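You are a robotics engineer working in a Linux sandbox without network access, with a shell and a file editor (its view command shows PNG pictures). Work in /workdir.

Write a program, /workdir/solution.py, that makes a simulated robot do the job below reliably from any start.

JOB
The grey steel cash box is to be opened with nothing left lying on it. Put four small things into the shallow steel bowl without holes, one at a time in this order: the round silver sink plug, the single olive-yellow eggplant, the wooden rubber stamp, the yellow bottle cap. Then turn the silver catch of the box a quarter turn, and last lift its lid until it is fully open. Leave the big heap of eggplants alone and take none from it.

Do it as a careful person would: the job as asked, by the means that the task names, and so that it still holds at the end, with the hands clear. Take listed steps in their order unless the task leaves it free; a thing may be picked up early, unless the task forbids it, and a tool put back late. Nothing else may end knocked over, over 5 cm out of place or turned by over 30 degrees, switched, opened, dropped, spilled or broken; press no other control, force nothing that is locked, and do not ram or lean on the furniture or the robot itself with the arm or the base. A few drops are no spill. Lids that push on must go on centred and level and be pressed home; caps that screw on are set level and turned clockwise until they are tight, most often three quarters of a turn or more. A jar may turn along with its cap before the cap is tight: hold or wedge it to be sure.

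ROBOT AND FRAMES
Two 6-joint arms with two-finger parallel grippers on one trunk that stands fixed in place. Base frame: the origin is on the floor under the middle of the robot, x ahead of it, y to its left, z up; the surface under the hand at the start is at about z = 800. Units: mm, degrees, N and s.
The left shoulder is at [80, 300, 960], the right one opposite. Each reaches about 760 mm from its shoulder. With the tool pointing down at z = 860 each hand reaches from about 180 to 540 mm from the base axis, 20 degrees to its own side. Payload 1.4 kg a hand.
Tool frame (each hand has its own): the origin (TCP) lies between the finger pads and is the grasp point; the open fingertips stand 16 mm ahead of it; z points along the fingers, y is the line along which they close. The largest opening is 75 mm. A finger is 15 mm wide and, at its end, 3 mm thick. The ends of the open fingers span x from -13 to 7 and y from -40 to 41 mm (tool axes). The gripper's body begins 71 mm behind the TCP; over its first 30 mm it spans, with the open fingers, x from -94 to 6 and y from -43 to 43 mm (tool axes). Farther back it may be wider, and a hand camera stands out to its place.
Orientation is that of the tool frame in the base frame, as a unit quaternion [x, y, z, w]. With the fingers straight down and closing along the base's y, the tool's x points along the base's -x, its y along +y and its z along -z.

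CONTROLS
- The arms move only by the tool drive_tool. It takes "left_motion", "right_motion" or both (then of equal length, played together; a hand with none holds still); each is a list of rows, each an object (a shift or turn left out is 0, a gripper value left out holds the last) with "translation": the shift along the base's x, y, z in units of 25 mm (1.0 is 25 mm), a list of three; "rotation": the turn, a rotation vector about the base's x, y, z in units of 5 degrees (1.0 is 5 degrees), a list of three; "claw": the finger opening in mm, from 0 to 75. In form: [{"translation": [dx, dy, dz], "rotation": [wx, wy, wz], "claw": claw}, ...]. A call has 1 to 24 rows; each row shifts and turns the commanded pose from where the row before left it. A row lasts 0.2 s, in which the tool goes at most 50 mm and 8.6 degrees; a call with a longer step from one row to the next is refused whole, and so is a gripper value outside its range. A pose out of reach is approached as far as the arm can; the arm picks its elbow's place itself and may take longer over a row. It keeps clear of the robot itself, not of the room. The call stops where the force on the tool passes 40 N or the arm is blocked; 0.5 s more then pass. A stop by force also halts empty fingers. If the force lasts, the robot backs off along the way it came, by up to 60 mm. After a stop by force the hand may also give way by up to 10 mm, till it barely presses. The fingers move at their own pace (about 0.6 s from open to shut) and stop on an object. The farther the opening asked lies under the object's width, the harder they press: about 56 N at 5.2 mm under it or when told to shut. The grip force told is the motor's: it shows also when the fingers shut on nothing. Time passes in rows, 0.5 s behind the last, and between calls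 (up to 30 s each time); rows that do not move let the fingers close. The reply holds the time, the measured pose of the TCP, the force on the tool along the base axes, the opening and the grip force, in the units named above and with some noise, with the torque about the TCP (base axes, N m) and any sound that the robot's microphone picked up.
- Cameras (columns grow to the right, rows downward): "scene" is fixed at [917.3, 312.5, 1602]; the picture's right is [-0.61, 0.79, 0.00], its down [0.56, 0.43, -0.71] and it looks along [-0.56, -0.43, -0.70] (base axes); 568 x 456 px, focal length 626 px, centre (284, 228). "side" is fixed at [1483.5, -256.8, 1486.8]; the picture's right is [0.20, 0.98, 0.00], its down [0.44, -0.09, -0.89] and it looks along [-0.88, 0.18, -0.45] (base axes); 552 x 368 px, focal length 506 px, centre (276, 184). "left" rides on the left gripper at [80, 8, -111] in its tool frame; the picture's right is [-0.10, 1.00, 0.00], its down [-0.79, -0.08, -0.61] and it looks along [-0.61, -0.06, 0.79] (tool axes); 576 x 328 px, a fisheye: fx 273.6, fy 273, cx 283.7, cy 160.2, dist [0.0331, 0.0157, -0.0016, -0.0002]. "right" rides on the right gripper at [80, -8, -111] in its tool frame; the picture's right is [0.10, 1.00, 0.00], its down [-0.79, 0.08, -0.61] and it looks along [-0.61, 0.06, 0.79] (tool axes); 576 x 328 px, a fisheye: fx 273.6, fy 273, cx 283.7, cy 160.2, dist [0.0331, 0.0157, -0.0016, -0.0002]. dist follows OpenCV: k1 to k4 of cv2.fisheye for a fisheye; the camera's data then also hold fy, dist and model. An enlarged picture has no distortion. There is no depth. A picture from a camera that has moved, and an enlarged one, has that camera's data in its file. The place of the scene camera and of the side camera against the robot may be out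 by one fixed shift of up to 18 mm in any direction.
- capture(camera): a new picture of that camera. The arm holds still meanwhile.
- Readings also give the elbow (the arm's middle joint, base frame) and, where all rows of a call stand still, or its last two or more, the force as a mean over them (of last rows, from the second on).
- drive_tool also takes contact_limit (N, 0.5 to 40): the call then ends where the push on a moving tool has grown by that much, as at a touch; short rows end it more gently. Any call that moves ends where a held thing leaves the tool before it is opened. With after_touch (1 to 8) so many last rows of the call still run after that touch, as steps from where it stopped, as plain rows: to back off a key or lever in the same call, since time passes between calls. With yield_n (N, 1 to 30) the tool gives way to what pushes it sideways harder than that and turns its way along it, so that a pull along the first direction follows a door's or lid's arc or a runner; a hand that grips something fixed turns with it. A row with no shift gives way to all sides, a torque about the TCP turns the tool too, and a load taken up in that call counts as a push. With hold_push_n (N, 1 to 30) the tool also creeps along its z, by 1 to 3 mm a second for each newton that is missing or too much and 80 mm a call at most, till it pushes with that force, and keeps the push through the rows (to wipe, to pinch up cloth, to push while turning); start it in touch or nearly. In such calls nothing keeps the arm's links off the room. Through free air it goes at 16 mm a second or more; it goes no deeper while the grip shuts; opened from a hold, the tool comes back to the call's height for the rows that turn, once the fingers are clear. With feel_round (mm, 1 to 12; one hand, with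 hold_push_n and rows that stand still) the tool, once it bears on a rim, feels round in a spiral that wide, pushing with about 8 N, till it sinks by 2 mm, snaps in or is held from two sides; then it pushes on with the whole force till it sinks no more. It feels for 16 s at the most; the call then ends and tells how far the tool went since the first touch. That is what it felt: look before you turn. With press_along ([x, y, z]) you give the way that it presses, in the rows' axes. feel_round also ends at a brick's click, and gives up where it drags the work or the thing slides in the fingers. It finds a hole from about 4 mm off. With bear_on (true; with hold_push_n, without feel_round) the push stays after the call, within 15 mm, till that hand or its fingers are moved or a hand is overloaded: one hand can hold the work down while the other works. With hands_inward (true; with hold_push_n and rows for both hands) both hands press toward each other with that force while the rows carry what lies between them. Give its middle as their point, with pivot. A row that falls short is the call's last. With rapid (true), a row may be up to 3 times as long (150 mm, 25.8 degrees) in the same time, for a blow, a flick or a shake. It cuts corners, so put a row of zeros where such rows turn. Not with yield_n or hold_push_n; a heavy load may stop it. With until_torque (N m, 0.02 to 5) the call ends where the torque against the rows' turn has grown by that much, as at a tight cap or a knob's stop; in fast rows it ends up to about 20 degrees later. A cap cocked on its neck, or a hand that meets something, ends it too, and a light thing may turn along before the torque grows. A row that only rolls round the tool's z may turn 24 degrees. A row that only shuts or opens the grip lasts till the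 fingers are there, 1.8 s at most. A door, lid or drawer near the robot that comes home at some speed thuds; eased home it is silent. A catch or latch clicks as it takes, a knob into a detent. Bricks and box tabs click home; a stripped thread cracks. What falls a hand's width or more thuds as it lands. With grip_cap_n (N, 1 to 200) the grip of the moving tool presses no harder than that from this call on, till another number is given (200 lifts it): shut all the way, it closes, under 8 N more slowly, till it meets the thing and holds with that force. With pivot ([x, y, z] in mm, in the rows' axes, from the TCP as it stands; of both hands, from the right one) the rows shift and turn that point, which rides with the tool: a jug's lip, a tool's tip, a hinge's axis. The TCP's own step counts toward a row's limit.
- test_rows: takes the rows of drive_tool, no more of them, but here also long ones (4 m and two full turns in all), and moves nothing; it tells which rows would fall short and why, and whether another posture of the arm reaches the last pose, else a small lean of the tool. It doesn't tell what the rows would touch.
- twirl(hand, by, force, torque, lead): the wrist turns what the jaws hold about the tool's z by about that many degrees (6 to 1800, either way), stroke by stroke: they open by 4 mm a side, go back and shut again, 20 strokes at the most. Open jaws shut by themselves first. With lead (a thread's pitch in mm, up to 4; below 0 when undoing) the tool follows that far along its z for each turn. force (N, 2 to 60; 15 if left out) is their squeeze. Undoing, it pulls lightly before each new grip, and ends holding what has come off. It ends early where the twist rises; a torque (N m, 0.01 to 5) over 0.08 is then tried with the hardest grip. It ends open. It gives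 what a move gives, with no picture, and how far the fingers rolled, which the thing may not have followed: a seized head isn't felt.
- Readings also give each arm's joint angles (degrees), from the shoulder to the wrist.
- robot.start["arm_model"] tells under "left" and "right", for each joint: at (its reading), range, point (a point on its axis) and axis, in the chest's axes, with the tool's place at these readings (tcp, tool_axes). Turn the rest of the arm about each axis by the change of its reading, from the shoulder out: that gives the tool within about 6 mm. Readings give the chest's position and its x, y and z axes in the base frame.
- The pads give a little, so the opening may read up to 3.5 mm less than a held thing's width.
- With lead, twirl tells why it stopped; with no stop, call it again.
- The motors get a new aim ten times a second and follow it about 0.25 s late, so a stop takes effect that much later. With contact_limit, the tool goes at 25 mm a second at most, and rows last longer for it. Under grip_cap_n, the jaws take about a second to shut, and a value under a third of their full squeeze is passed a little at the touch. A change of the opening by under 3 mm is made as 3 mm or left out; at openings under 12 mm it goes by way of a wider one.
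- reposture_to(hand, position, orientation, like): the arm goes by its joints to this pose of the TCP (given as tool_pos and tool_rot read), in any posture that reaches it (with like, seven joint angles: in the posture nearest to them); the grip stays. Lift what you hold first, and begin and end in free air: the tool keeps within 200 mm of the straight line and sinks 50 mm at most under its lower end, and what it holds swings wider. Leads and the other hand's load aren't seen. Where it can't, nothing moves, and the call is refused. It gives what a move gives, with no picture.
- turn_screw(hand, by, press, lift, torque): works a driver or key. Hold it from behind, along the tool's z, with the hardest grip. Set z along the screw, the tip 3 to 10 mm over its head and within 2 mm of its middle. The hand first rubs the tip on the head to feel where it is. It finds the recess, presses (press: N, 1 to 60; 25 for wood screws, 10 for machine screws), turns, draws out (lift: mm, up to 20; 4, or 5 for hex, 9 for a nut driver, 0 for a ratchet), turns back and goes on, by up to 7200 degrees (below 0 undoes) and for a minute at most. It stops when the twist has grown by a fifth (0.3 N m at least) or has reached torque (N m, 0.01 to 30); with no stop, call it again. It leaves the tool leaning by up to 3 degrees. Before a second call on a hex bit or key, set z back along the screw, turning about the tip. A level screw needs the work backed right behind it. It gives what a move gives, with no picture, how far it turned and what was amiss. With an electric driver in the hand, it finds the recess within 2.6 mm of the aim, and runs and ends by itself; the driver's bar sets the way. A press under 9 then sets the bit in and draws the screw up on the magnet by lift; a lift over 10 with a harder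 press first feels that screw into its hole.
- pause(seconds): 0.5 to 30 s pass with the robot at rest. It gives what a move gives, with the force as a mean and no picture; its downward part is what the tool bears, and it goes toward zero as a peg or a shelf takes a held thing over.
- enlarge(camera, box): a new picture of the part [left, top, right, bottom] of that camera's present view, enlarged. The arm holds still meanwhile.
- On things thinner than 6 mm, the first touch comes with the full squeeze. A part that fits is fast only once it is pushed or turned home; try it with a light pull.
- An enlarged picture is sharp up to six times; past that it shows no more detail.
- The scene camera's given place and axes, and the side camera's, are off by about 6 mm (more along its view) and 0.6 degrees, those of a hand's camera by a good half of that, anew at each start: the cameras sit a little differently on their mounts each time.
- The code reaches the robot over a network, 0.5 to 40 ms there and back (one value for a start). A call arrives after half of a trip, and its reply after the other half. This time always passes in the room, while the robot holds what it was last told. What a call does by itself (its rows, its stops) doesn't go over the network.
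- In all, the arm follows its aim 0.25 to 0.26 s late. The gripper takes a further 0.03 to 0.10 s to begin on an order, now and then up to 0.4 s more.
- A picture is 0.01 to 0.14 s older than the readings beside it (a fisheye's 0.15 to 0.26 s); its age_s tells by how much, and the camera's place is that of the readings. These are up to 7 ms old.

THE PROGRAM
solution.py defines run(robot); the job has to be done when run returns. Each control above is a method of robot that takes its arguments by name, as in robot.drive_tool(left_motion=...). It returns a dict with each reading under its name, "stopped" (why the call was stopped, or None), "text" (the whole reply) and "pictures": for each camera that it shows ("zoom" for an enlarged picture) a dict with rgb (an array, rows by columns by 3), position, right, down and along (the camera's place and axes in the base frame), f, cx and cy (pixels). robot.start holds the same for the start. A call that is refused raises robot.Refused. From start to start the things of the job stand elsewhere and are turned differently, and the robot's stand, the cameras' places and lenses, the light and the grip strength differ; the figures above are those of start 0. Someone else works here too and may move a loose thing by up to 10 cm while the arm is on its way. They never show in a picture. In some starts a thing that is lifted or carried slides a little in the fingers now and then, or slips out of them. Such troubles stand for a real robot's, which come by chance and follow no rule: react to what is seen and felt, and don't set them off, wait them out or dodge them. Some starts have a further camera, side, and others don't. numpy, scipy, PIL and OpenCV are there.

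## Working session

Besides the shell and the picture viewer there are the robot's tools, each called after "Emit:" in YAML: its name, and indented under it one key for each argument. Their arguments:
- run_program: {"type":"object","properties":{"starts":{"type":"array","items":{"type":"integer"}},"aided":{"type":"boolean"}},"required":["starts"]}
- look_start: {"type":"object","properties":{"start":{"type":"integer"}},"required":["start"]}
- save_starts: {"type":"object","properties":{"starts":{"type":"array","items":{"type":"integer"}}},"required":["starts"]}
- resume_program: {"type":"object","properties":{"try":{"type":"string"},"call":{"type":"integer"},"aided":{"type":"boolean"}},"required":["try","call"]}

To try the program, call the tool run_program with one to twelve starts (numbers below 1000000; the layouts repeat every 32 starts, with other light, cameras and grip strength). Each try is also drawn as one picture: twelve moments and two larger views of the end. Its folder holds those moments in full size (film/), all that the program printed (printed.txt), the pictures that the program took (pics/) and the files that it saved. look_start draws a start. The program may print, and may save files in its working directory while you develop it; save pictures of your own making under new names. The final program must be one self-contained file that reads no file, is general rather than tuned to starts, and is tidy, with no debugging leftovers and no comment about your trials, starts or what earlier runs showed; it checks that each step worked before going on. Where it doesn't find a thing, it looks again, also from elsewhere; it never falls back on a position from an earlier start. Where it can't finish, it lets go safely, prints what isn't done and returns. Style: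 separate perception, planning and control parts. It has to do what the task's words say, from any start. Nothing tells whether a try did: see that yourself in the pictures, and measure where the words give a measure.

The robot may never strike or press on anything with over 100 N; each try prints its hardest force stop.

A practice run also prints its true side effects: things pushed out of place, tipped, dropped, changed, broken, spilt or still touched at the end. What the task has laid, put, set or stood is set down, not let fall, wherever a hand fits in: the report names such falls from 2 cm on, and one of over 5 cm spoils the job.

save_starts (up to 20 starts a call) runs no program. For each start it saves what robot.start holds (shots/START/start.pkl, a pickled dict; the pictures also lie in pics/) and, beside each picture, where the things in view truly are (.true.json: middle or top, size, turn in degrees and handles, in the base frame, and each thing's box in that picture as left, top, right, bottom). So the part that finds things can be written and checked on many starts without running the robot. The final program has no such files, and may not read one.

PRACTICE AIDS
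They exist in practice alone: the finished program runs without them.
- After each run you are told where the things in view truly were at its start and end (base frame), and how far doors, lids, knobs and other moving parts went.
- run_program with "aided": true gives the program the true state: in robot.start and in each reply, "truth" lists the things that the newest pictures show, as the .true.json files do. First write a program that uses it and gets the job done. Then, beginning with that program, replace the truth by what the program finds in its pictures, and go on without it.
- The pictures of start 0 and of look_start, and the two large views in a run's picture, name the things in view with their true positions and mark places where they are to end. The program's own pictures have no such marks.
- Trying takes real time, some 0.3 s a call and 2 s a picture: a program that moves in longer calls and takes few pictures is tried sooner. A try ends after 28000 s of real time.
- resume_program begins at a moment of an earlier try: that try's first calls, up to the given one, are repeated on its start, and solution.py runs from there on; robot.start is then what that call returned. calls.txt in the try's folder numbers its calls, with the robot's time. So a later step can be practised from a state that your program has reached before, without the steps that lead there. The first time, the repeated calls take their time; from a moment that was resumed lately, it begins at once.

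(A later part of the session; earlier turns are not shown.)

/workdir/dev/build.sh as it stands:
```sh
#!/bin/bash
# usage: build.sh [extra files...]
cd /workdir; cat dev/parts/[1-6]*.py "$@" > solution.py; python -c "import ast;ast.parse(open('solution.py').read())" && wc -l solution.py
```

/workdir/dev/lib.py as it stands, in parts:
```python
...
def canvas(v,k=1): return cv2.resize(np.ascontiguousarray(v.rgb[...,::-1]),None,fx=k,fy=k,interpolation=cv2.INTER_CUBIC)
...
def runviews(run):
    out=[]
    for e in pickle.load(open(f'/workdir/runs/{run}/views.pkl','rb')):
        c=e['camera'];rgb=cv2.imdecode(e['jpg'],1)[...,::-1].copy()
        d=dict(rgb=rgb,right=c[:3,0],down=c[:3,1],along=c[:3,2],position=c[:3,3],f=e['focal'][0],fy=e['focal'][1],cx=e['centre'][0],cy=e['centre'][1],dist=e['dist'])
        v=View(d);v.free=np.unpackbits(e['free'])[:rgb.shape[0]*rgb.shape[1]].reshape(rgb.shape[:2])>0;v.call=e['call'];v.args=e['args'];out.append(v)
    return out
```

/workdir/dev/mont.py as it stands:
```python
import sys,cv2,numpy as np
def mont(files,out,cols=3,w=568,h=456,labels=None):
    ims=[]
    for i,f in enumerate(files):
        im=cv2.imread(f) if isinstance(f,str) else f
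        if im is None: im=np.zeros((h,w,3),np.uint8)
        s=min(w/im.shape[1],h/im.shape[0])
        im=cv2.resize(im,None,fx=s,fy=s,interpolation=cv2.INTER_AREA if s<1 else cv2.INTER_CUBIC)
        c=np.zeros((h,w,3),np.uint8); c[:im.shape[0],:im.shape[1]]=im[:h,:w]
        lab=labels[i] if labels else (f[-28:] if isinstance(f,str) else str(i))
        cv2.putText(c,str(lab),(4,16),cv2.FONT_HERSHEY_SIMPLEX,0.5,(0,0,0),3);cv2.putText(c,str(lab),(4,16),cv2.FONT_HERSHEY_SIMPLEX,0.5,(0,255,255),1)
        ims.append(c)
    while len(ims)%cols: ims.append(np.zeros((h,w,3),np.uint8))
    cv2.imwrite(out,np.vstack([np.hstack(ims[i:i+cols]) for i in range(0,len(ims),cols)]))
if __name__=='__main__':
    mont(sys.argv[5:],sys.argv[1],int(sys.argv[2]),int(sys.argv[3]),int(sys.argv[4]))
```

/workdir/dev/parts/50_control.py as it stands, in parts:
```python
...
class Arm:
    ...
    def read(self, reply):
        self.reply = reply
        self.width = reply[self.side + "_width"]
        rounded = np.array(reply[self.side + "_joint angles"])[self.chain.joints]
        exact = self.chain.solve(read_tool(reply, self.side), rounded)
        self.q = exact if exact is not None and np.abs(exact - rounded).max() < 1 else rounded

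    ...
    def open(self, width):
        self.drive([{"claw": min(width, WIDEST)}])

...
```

```bash
cd /workdir; grep -E "truth|!!!|>>>|find_thing|grasp|check_things|grip|stopped" runs/015_start3/log.txt | cut -c1-150 | head -90
```

```text
    find_thing v6 stamp . [497.2  15.  800. ] 130 => [562.5  37.6 867. ] yaw 60.6 up 1.00 s 0.71
    find_thing v7 cap . [497.2  15.  800. ] 130 => [448.9  31.4 867. ] yaw -0.0 up 1.00 s 0.77
    find_thing v8 eggplant . [497.2  15.  800. ] 130 => [493.4  83.2 867. ] yaw -0.0 up 1.00 s 0.81
    find_thing v9 plug . [497.2  15.  800. ] 130 => [504.6 -32.9 867. ] yaw -0.0 up 1.00 s 0.86
[20 t28] grasp plug [ 528.4 -247.4  800. ]
    <= grasp [501.3 -34.9 895.1] lean 20 cost 28
[21 t32] check_things right plug
    <= check_things [-0.3 -0.7 -0.3]
    grip right 19.8 16.2 [500.5 -35.2 895.8]
      [truth] plug [497. -18. 881.] -> [495. -20. 903.] tilt 1
!!! drop plug row 6 of 15
      [truth] plug [495. -20. 903.] -> [501. -91. 829.] tilt 111
      [truth] scale bowl [ 520. -232.  822.] -> [ 433. -231.  822.] tilt 0
>>> Trouble: the plug slipped out of the fingers.
    find_thing v21 plug . [ 512.  -226.3  874.6] 130 => [ 395.2 -256.3  803.7] yaw 0.0 up 1.00 s 0.40
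    find_thing v24 plug . [ 512.  -226.3  874.6] 130 => [ 614.4 -169.1  800. ] yaw -0.0 up 1.00 s 0.35
    find_thing v25 plug . [ 512.  -226.3  874.6] 130 => [ 620.4 -213.2  800. ] yaw 0.0 up 1.00 s 0.47
    find_thing v26 plug . [ 590. -280.  800.] 130 => [ 474.1 -354.7  800. ] yaw 0.0 up 1.00 s 0.32
    find_thing v27 plug . [ 370. -280.  800.] 130 => [ 395.5 -258.   803.7] yaw -0.0 up 1.00 s 0.41
    find_thing v28 plug . [590. -50. 800.] 130 => [ 693.1 -162.5  800. ] yaw 0.0 up 1.00 s 0.30
    find_thing v29 plug . [370. -50. 800.] 130 => [342.9  66.2 800. ] yaw 0.0 up 1.00 s 0.32
    find_thing v30 plug . [590. 180. 800.] 130 => [508.2  68.6 867. ] yaw 0.0 up 1.00 s 0.32
    find_thing v31 plug . [370. 180. 800.] 130 => [355.1  72.7 800. ] yaw 0.0 up 1.00 s 0.31
    find_thing v32 plug . [ 590. -280.  800.] 130 => [ 682.7 -234.1  800. ] yaw 0.0 up 1.00 s 0.36
    find_thing v33 plug . [ 590. -280.  800.] 130 => [ 683.6 -241.2  800. ] yaw 0.0 up 1.00 s 0.35
    find_thing v34 plug . [ 370. -280.  800.] 130 => [ 433.2 -293.9  803.7] yaw 0.0 up 1.00 s 0.45
    find_thing v35 plug . [ 370. -280.  800.] 130 => [ 445.8 -201.9  803.7] yaw 0.0 up 1.00 s 0.46
    find_thing v36 plug . [590. -50. 800.] 130 => [712.8  67.2 800. ] yaw -0.0 up 1.00 s 0.51
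    find_thing v37 plug . [590. -50. 800.] 130 => [683.7  -3.2 800. ] yaw -0.0 up 1.00 s 0.44
    find_thing v38 plug . [370. -50. 800.] 130 => [241.   66.9 800. ] yaw -0.0 up 1.00 s 0.53
    find_thing v39 plug . [370. -50. 800.] 130 => [273.6  47.2 800. ] yaw -0.0 up 1.00 s 0.54
    find_thing v42 plug . [590. 180. 800.] 130 => [682.  224.8 800. ] yaw -0.0 up 1.00 s 0.35
    find_thing v43 plug . [590. 180. 800.] 130 => [621.4 299.7 800. ] yaw 0.0 up 1.00 s 0.35
    find_thing v44 plug . [370. 180. 800.] 130 => [358.8  70.1 800. ] yaw -0.0 up 1.00 s 0.38
    find_thing v45 plug . [370. 180. 800.] 130 => [353.7  69.1 800. ] yaw 0.0 up 1.00 s 0.36
>>> Trouble: the plug is not to be seen.
    find_thing v48 plug . [ 512.  -226.3  874.6] 130 => [ 395.3 -262.   803.7] yaw 0.0 up 1.00 s 0.39
    find_thing v49 plug . [ 512.  -226.3  874.6] 130 => [ 615.  -169.4  800. ] yaw -0.0 up 1.00 s 0.33
    find_thing v50 plug . [ 512.  -226.3  874.6] 130 => [ 621.2 -208.8  800. ] yaw 0.0 up 1.00 s 0.51
    find_thing v51 plug . [ 590. -280.  800.] 130 => [ 472.1 -362.4  800. ] yaw -0.0 up 1.00 s 0.32
    find_thing v52 plug . [ 370. -280.  800.] 130 => [ 398.3 -260.6  803.7] yaw -0.0 up 1.00 s 0.39
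    find_thing v53 plug . [590. -50. 800.] 130 => [ 692.6 -164.2  800. ] yaw 0.0 up 1.00 s 0.30
    find_thing v54 plug . [370. -50. 800.] 130 => [295.7 -91.8 800. ] yaw -0.0 up 1.00 s 0.34
    find_thing v55 plug . [590. 180. 800.] 130 => [626.1  67.3 800. ] yaw -0.0 up 1.00 s 0.33
    find_thing v56 plug . [370. 180. 800.] 130 => [355.   72.7 800. ] yaw 0.0 up 1.00 s 0.30
    find_thing v57 plug . [ 590. -280.  800.] 130 => [ 683.9 -230.3  800. ] yaw -0.0 up 1.00 s 0.34
    find_thing v58 plug . [ 590. -280.  800.] 130 => [ 683.3 -242.   800. ] yaw -0.0 up 1.00 s 0.36
    find_thing v59 plug . [ 370. -280.  800.] 130 => [ 433.5 -294.1  803.7] yaw 0.0 up 1.00 s 0.44
    find_thing v60 plug . [ 370. -280.  800.] 130 => [ 403.2 -250.1  803.7] yaw 0.0 up 1.00 s 0.47
    find_thing v61 plug . [590. -50. 800.] 130 => [712.2  61.4 800. ] yaw -0.0 up 1.00 s 0.52
    find_thing v62 plug . [590. -50. 800.] 130 => [685.2  66.5 800. ] yaw 0.0 up 1.00 s 0.43
    find_thing v63 plug . [370. -50. 800.] 130 => [242.3  69.  800. ] yaw -0.0 up 1.00 s 0.57
[147 t233] grasp plug [ 442.2 -248.3  800. ]
    <= grasp [241.1  66.5 828.6] lean 10 cost 10
[149 t240] check_things right plug
>>> Trouble: the plug is not seen where it was.
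    find_thing v67 plug . [242.3  69.  800. ] 130 => [355.   72.8 800. ] yaw -0.0 up 1.00 s 0.28
    find_thing v68 plug . [242.3  69.  800. ] 130 => [351.7  13.3 800. ] yaw -0.0 up 1.00 s 0.42
    find_thing v69 plug . [242.3  69.  800. ] 130 => [355.4  68.2 800. ] yaw 0.0 up 1.00 s 0.62
[165 t269] grasp plug [ 442.1 -248.2  800. ]
    <= grasp [353.7  66.1 828.6] lean 10 cost 10
[167 t277] check_things right plug
>>> Trouble: the plug is not seen where it was.
    find_thing v73 plug . [355.4  68.2 800. ] 130 => [342.3  72.8 800. ] yaw 0.0 up 1.00 s 0.29
    find_thing v74 plug . [355.4  68.2 800. ] 130 => [358.5  68.8 800. ] yaw -0.0 up 1.00 s 0.35
    find_thing v75 plug . [355.4  68.2 800. ] 130 => [358.2   6.1 800. ] yaw -0.0 up 1.00 s 0.37
    find_thing v76 plug . [370. 180. 800.] 130 => [355.1  72.7 800. ] yaw -0.0 up 1.00 s 0.29
    find_thing v77 plug . [370. -50. 800.] 130 => [342.9  66.3 800. ] yaw -0.0 up 1.00 s 0.32
    find_thing v78 plug . [590. 180. 800.] 130 => [625.7  67.7 800. ] yaw -0.0 up 1.00 s 0.32
    find_thing v79 plug . [590. -50. 800.] 130 => [ 629.1 -148.4  800. ] yaw -0.0 up 1.00 s 0.33
    find_thing v80 plug . [ 370. -280.  800.] 130 => [ 396.8 -251.3  803.7] yaw 0.0 up 1.00 s 0.39
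    find_thing v81 plug . [ 590. -280.  800.] 130 => [ 473.1 -355.4  800. ] yaw -0.0 up 1.00 s 0.34
    find_thing v82 plug . [370. 180. 800.] 130 => [358.3  70.3 800. ] yaw 0.0 up 1.00 s 0.41
    find_thing v83 plug . [370. 180. 800.] 130 => [355.5 301.3 800. ] yaw -0.0 up 1.00 s 0.39
    find_thing v84 plug . [370. -50. 800.] 130 => [241.7  75.3 800. ] yaw -0.0 up 1.00 s 0.53
    find_thing v85 plug . [370. -50. 800.] 130 => [274.   44.4 800. ] yaw -0.0 up 1.00 s 0.57
[203 t340] grasp plug [ 442.1 -248.2  800. ]
    <= grasp [272.6  42.1 828.6] lean 10 cost 10
[205 t348] check_things right plug
>>> Trouble: the plug is not seen where it was.
    find_thing v89 plug . [274.   44.4 800. ] 130 => [343.2  66.3 800. ] yaw -0.0 up 1.00 s 0.30
    find_thing v90 plug . [274.   44.4 800. ] 130 => [360.3  73.7 800. ] yaw -0.0 up 1.00 s 0.34
    find_thing v91 plug . [274.   44.4 800. ] 130 => [356.6  67.4 800. ] yaw 0.0 up 1.00 s 0.46
    find_thing v92 plug . [370. -50. 800.] 130 => [343.   66.2 800. ] yaw 0.0 up 1.00 s 0.33
    find_thing v93 plug . [370. 180. 800.] 130 => [355.   72.8 800. ] yaw 0.0 up 1.00 s 0.31
    find_thing v94 plug . [590. -50. 800.] 130 => [ 692.3 -164.2  800. ] yaw 0.0 up 1.00 s 0.32
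    find_thing v95 plug . [ 370. -280.  800.] 130 => [ 398.3 -260.7  803.7] yaw 0.0 up 1.00 s 0.42
    find_thing v96 plug . [590. 180. 800.] 130 => [625.4  67.7 800. ] yaw -0.0 up 1.00 s 0.34
    find_thing v97 plug . [ 590. -280.  800.] 130 => [ 476.5 -353.1  800. ] yaw 0.0 up 1.00 s 0.32
    find_thing v98 plug . [370. -50. 800.] 130 => [242.1  74.7 800. ] yaw 0.0 up 1.00 s 0.54
```

```bash
cd /workdir; for s in 4 5 6; do echo == $s; grep -E "truth|!!!|>>>|find_thing|<= grasp|grip|stopped" runs/015_start$s/log.txt | cut -c1-150 | sed -n 5,36p; done
```

```text
== 4
    <= grasp [438.7  26.7 895.1] lean 20 cost 24
    grip right 19.4 19.5 [437.   26.1 893.2]
      [truth] plug [447.  32. 881.] -> [446.  31. 910.] tilt 0
!!! drop plug row 5 of 16
      [truth] plug [446.  31. 910.] -> [457. -77. 817.] tilt 138
      [truth] scale bowl [ 542. -191.  822.] -> [ 545. -199.  822.] tilt 0
>>> Trouble: the plug slipped out of the fingers.
    find_thing v15 plug . [ 518.5 -170.9  870.6] 130 => [453.7 -83.  800. ] yaw -0.0 up 1.00 s 0.48
    find_thing v16 plug . [ 518.5 -170.9  870.6] 130 => [455.5 -75.6 800. ] yaw -0.0 up 1.00 s 0.48
    find_thing v17 plug . [ 518.5 -170.9  870.6] 130 => [454.4 -63.8 800. ] yaw -0.0 up 1.00 s 0.44
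    find_thing v18 plug . [ 590. -280.  800.] 130 => [ 532.5 -315.8  800. ] yaw -0.0 up 1.00 s 0.28
    find_thing v19 plug . [590. -50. 800.] 130 => [ 552.3 -140.1  804.4] yaw 0.0 up 1.00 s 0.27
    find_thing v20 plug . [ 370. -280.  800.] 130 => [ 293.2 -234.2  800. ] yaw -0.0 up 1.00 s 0.27
    find_thing v21 plug . [370. -50. 800.] 130 => [454.4 -81.2 800. ] yaw -0.0 up 1.00 s 0.55
    <= grasp [451.5 -82.8 828.4] lean 15 cost 15
      [truth] plug [457. -77. 817.] -> [462. -80. 817.] tilt 140
      [truth] plug [462. -80. 817.] -> [466. -77. 817.] tilt 138
      [truth] plug [465. -77. 817.] -> [464. -79. 822.] tilt 128
    grip right 35.1 17.2 [456.  -82.8 835.2]
>>> Trouble: the fingers closed to 35 mm, which is not on the plug.
      [truth] plug [464. -79. 822.] -> [462. -76. 817.] tilt 138
      [truth] plug [462. -76. 817.] -> [458. -77. 817.] tilt 140
    find_thing v25 plug . [454.4 -81.2 800. ] 130 => [454.  -81.5 800. ] yaw -0.0 up 1.00 s 0.57
    <= grasp [451.2 -83.1 828.4] lean 15 cost 15
>>> Trouble: the plug is not seen where it was.
    find_thing v29 plug . [454.  -81.5 800. ] 130 => [449.6 -82.2 800. ] yaw -0.0 up 1.00 s 0.52
    find_thing v30 plug . [454.  -81.5 800. ] 130 => [463.3 -73.7 800. ] yaw -0.0 up 1.00 s 0.36
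    find_thing v31 plug . [454.  -81.5 800. ] 130 => [462.3 -75.3 800. ] yaw -0.0 up 1.00 s 0.46
    find_thing v32 plug . [370. -50. 800.] 130 => [454.4 -81.3 800. ] yaw -0.0 up 1.00 s 0.61
    <= grasp [451.6 -82.8 828.4] lean 15 cost 15
      [truth] plug [464. -77. 817.] -> [467. -79. 822.] tilt 128
    grip right 35.6 16.5 [457.  -83.  834.4]
== 5
    <= grasp [487.8  35.2 894.3] lean 30 cost 37
    grip right 19.6 16.4 [486.5  37.1 892.6]
      [truth] plug [498.  32. 881.] -> [496.  31. 905.] tilt 1
!!! drop plug row 3 of 17
      [truth] plug [496.  31. 905.] -> [506.  23. 889.] tilt 15
>>> Trouble: the plug slipped out of the fingers.
    find_thing v15 plug . [ 569.6 -192.8  879.8] 130 => [ 592.5 -267.7  806.2] yaw -0.0 up 1.00 s 0.34
    find_thing v16 plug . [ 569.6 -192.8  879.8] 130 => [551.9 -59.9 800. ] yaw 0.0 up 1.00 s 0.36
    find_thing v17 plug . [ 569.6 -192.8  879.8] 130 => [ 643.9 -206.9  803.7] yaw -0.0 up 1.00 s 0.41
    find_thing v18 plug . [ 590. -280.  800.] 130 => [ 570.2 -191.8  803.7] yaw 0.0 up 1.00 s 0.36
    find_thing v19 plug . [590. -50. 800.] 130 => [496.1  26.  867. ] yaw 0.0 up 1.00 s 0.58
    <= grasp [494.2  21.6 894.3] lean 30 cost 52
    grip right 19.9 16.0 [499.7  23.3 899. ]
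      [truth] plug [507.  23. 889.] -> [495.  11. 893.] tilt 21
      [truth] plug [495.  11. 893.] -> [ 565. -212.  858.] tilt 21
      [truth] plug [ 565. -212.  857.] -> [ 581. -202.  833.] tilt 17
      [truth] plug [ 581. -202.  833.] -> [ 582. -201.  836.] tilt 17
      [truth] plug [ 582. -201.  837.] -> [ 581. -201.  826.] tilt 16
      [truth] plug [ 581. -201.  826.] -> [ 576. -202.  817.] tilt 0
    <= grasp [477.2 153.7 885.3] lean 45 cost 45
    grip right 30.8 3.8 [476.2 154.3 885.9]
      [truth] eggplant [486. 146. 894.] -> [483. 145. 910.] tilt 13
!!! drop eggplant row 10 of 24
      [truth] eggplant [483. 145. 910.] -> [722.   9. 813.] tilt 106
      [truth] eggplant [722.   9. 813.] -> [706.   3. 815.] tilt 96
      [truth] eggplant [706.   3. 815.] -> [699.   2. 814.] tilt 95
>>> Trouble: the eggplant slipped out of the fingers.
    find_thing v27 eggplant . [ 623.1 -203.3  874.5] 130 => [ 555.9 -184.2  803.7] yaw 0.0 up 1.00 s 0.00
    find_thing v28 eggplant . [ 623.1 -203.3  874.5] 130 => [ 549.2 -175.3  803.7] yaw 0.0 up 1.00 s 0.00
    find_thing v29 eggplant . [ 623.1 -203.3  874.5] 130 => [ 738.4 -216.7  800. ] yaw -0.0 up 1.00 s 0.00
    find_thing v30 eggplant . [ 590. -280.  800.] 130 => [ 579.1 -170.3  803.7] yaw -0.0 up 1.00 s 0.00
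    find_thing v31 eggplant . [590. -50. 800.] 130 => [694.   -2.9 800. ] yaw -0.0 up 1.00 s 0.78
== 6
    <= grasp [489.5  24.7 894.3] lean 30 cost 34
    grip right 19.6 16.8 [489.   25.9 892.8]
      [truth] plug [498.  32. 880.] -> [495.  32. 904.] tilt 1
!!! drop plug row 11 of 17
      [truth] plug [495.  32. 904.] -> [ 609. -201.  817.] tilt 0
>>> Trouble: the plug slipped out of the fingers.
    find_thing v15 plug . [ 601.1 -203.9  872.4] 130 => [ 602.8 -207.8  803.7] yaw -0.0 up 1.00 s 0.81
    <= grasp [480.3 143.5 885.3] lean 45 cost 46
    grip right 30.6 4.1 [481.6 144.  885.2]
      [truth] eggplant [486. 147. 894.] -> [481. 141. 903.] tilt 11
!!! drop eggplant row 10 of 24
>>> Trouble: the eggplant slipped out of the fingers.
    find_thing v19 eggplant . [ 663.6 -215.5  874.5] 130 => [ 597.4 -176.5  803.7] yaw 0.0 up 1.00 s 0.00
    find_thing v20 eggplant . [ 663.6 -215.5  874.5] 130 => [ 600.8 -185.8  803.7] yaw 0.0 up 1.00 s 0.00
    find_thing v21 eggplant . [ 663.6 -215.5  874.5] 130 => [ 582.6 -231.6  803.7] yaw 0.0 up 1.00 s 0.00
    find_thing v22 eggplant . [ 590. -280.  800.] 130 => [ 589.3 -168.1  803.7] yaw -0.0 up 1.00 s 0.00
    find_thing v23 eggplant . [590. -50. 800.] 130 => [717.1  38.1 800. ] yaw -0.0 up 1.00 s 0.25
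    find_thing v24 eggplant . [ 370. -280.  800.] 130 => [ 307.4 -149.1  800. ] yaw 0.0 up 1.00 s 0.00
    find_thing v25 eggplant . [370. -50. 800.] 130 => [483.2 -48.3 800. ] yaw 0.0 up 1.00 s 0.00
    find_thing v26 eggplant . [590. 180. 800.] 130 => [704.7 110.3 800. ] yaw 0.0 up 1.00 s 0.20
    find_thing v27 eggplant . [370. 180. 800.] 130 => [346.7  89.4 800. ] yaw -0.0 up 1.00 s 0.00
    find_thing v28 eggplant . [ 590. -280.  800.] 130 => [ 499.4 -223.7  800. ] yaw 0.0 up 1.00 s 0.00
    find_thing v29 eggplant . [ 590. -280.  800.] 130 => [ 593.  -179.1  803.7] yaw 0.0 up 1.00 s 0.00
    find_thing v30 eggplant . [590. -50. 800.] 130 => [502.3 -44.3 800. ] yaw 0.0 up 1.00 s 0.00
    find_thing v31 eggplant . [590. -50. 800.] 130 => [504.7 -24.1 800. ] yaw -0.0 up 1.00 s 0.00
    find_thing v32 eggplant . [ 370. -280.  800.] 130 => [ 266.4 -204.4  800. ] yaw 0.0 up 1.00 s 0.01
    find_thing v33 eggplant . [ 370. -280.  800.] 130 => [ 269.2 -284.7  800. ] yaw 0.0 up 1.00 s 0.01
    find_thing v34 eggplant . [370. -50. 800.] 130 => [436.   -0.1 800. ] yaw -0.0 up 1.00 s 0.00
    find_thing v35 eggplant . [370. -50. 800.] 130 => [440.3   5.8 800. ] yaw -0.0 up 1.00 s 0.00
    find_thing v38 eggplant . [590. 180. 800.] 130 => [612.8  92.4 800. ] yaw -0.0 up 1.00 s 0.00
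    find_thing v39 eggplant . [590. 180. 800.] 130 => [643.9 268.5 800. ] yaw 0.0 up 1.00 s 0.00
    find_thing v40 eggplant . [370. 180. 800.] 130 => [297.2 190.  800. ] yaw 0.0 up 1.00 s 0.00
```

```bash
cd /workdir; python - <<'EOF'
exec(open('/workdir/dev/lib.py').read())
A=runviews('015_start4');B=runviews('015_start3');C=runviews('015_start5')
ims=[canvas(A[15]),canvas(A[16]),canvas(A[17]),canvas(B[21]),canvas(B[37]),canvas(B[38]),canvas(C[31]),canvas(C[19]),canvas(B[69])]
mont(ims,'/workdir/v/a.png',3,480,330,['4 v15','4 v16','4 v17','3 v21','3 v37','3 v38','5 v31','5 v19','3 v69'])
EOF
```

```text
(no output)
```

View /workdir/v/a.png

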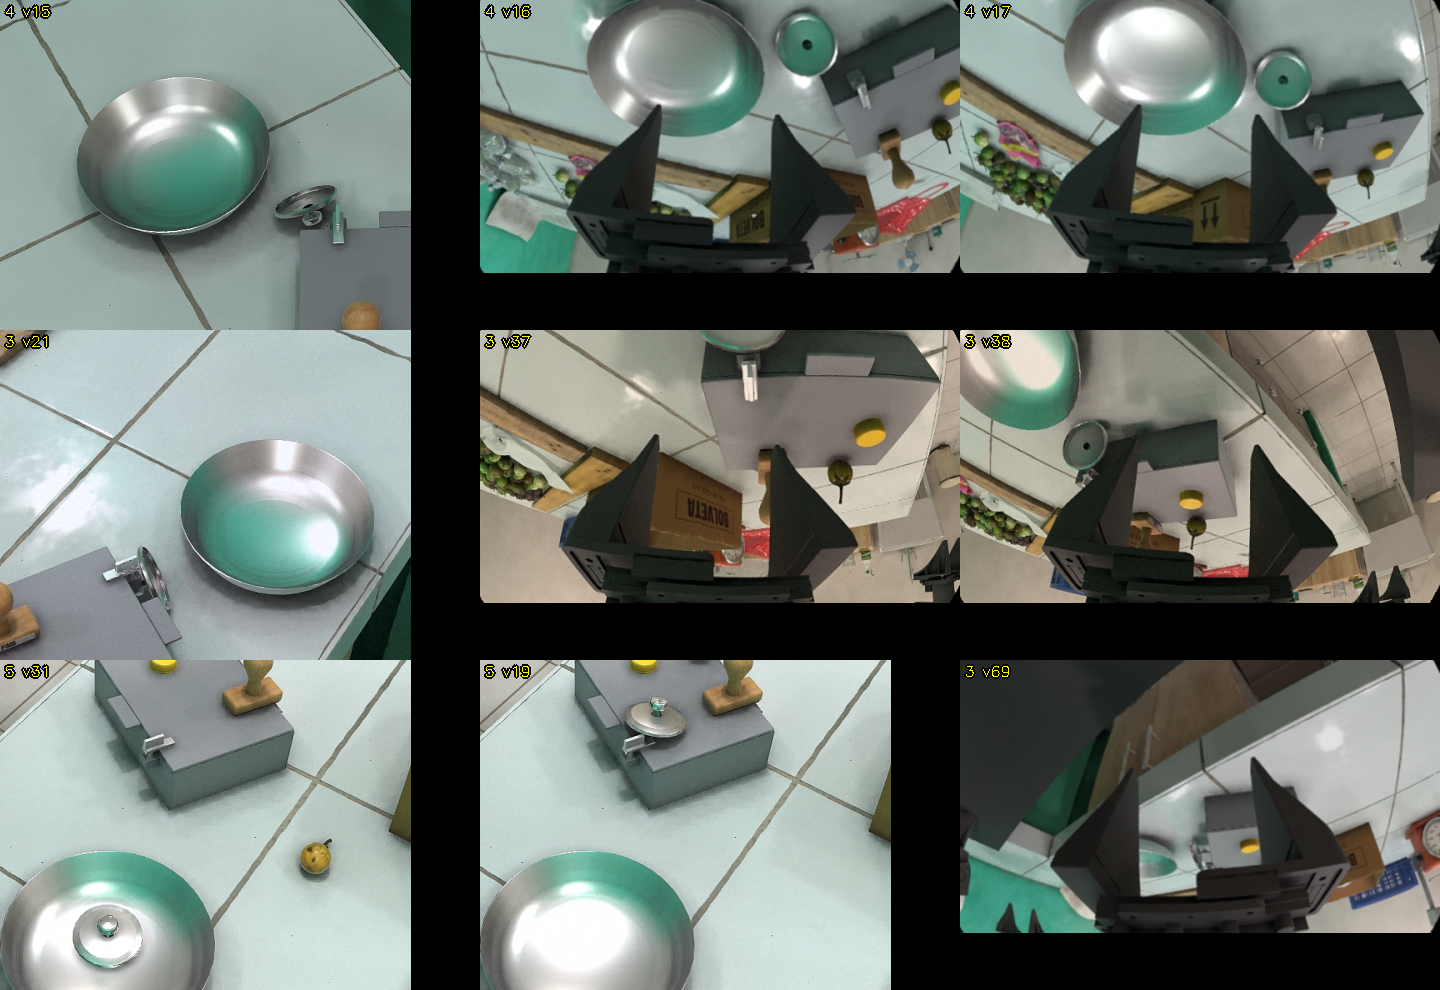

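```bash
cd /workdir; dev/build.sh dev/spy.py
```

```text
1770 solution.py
```

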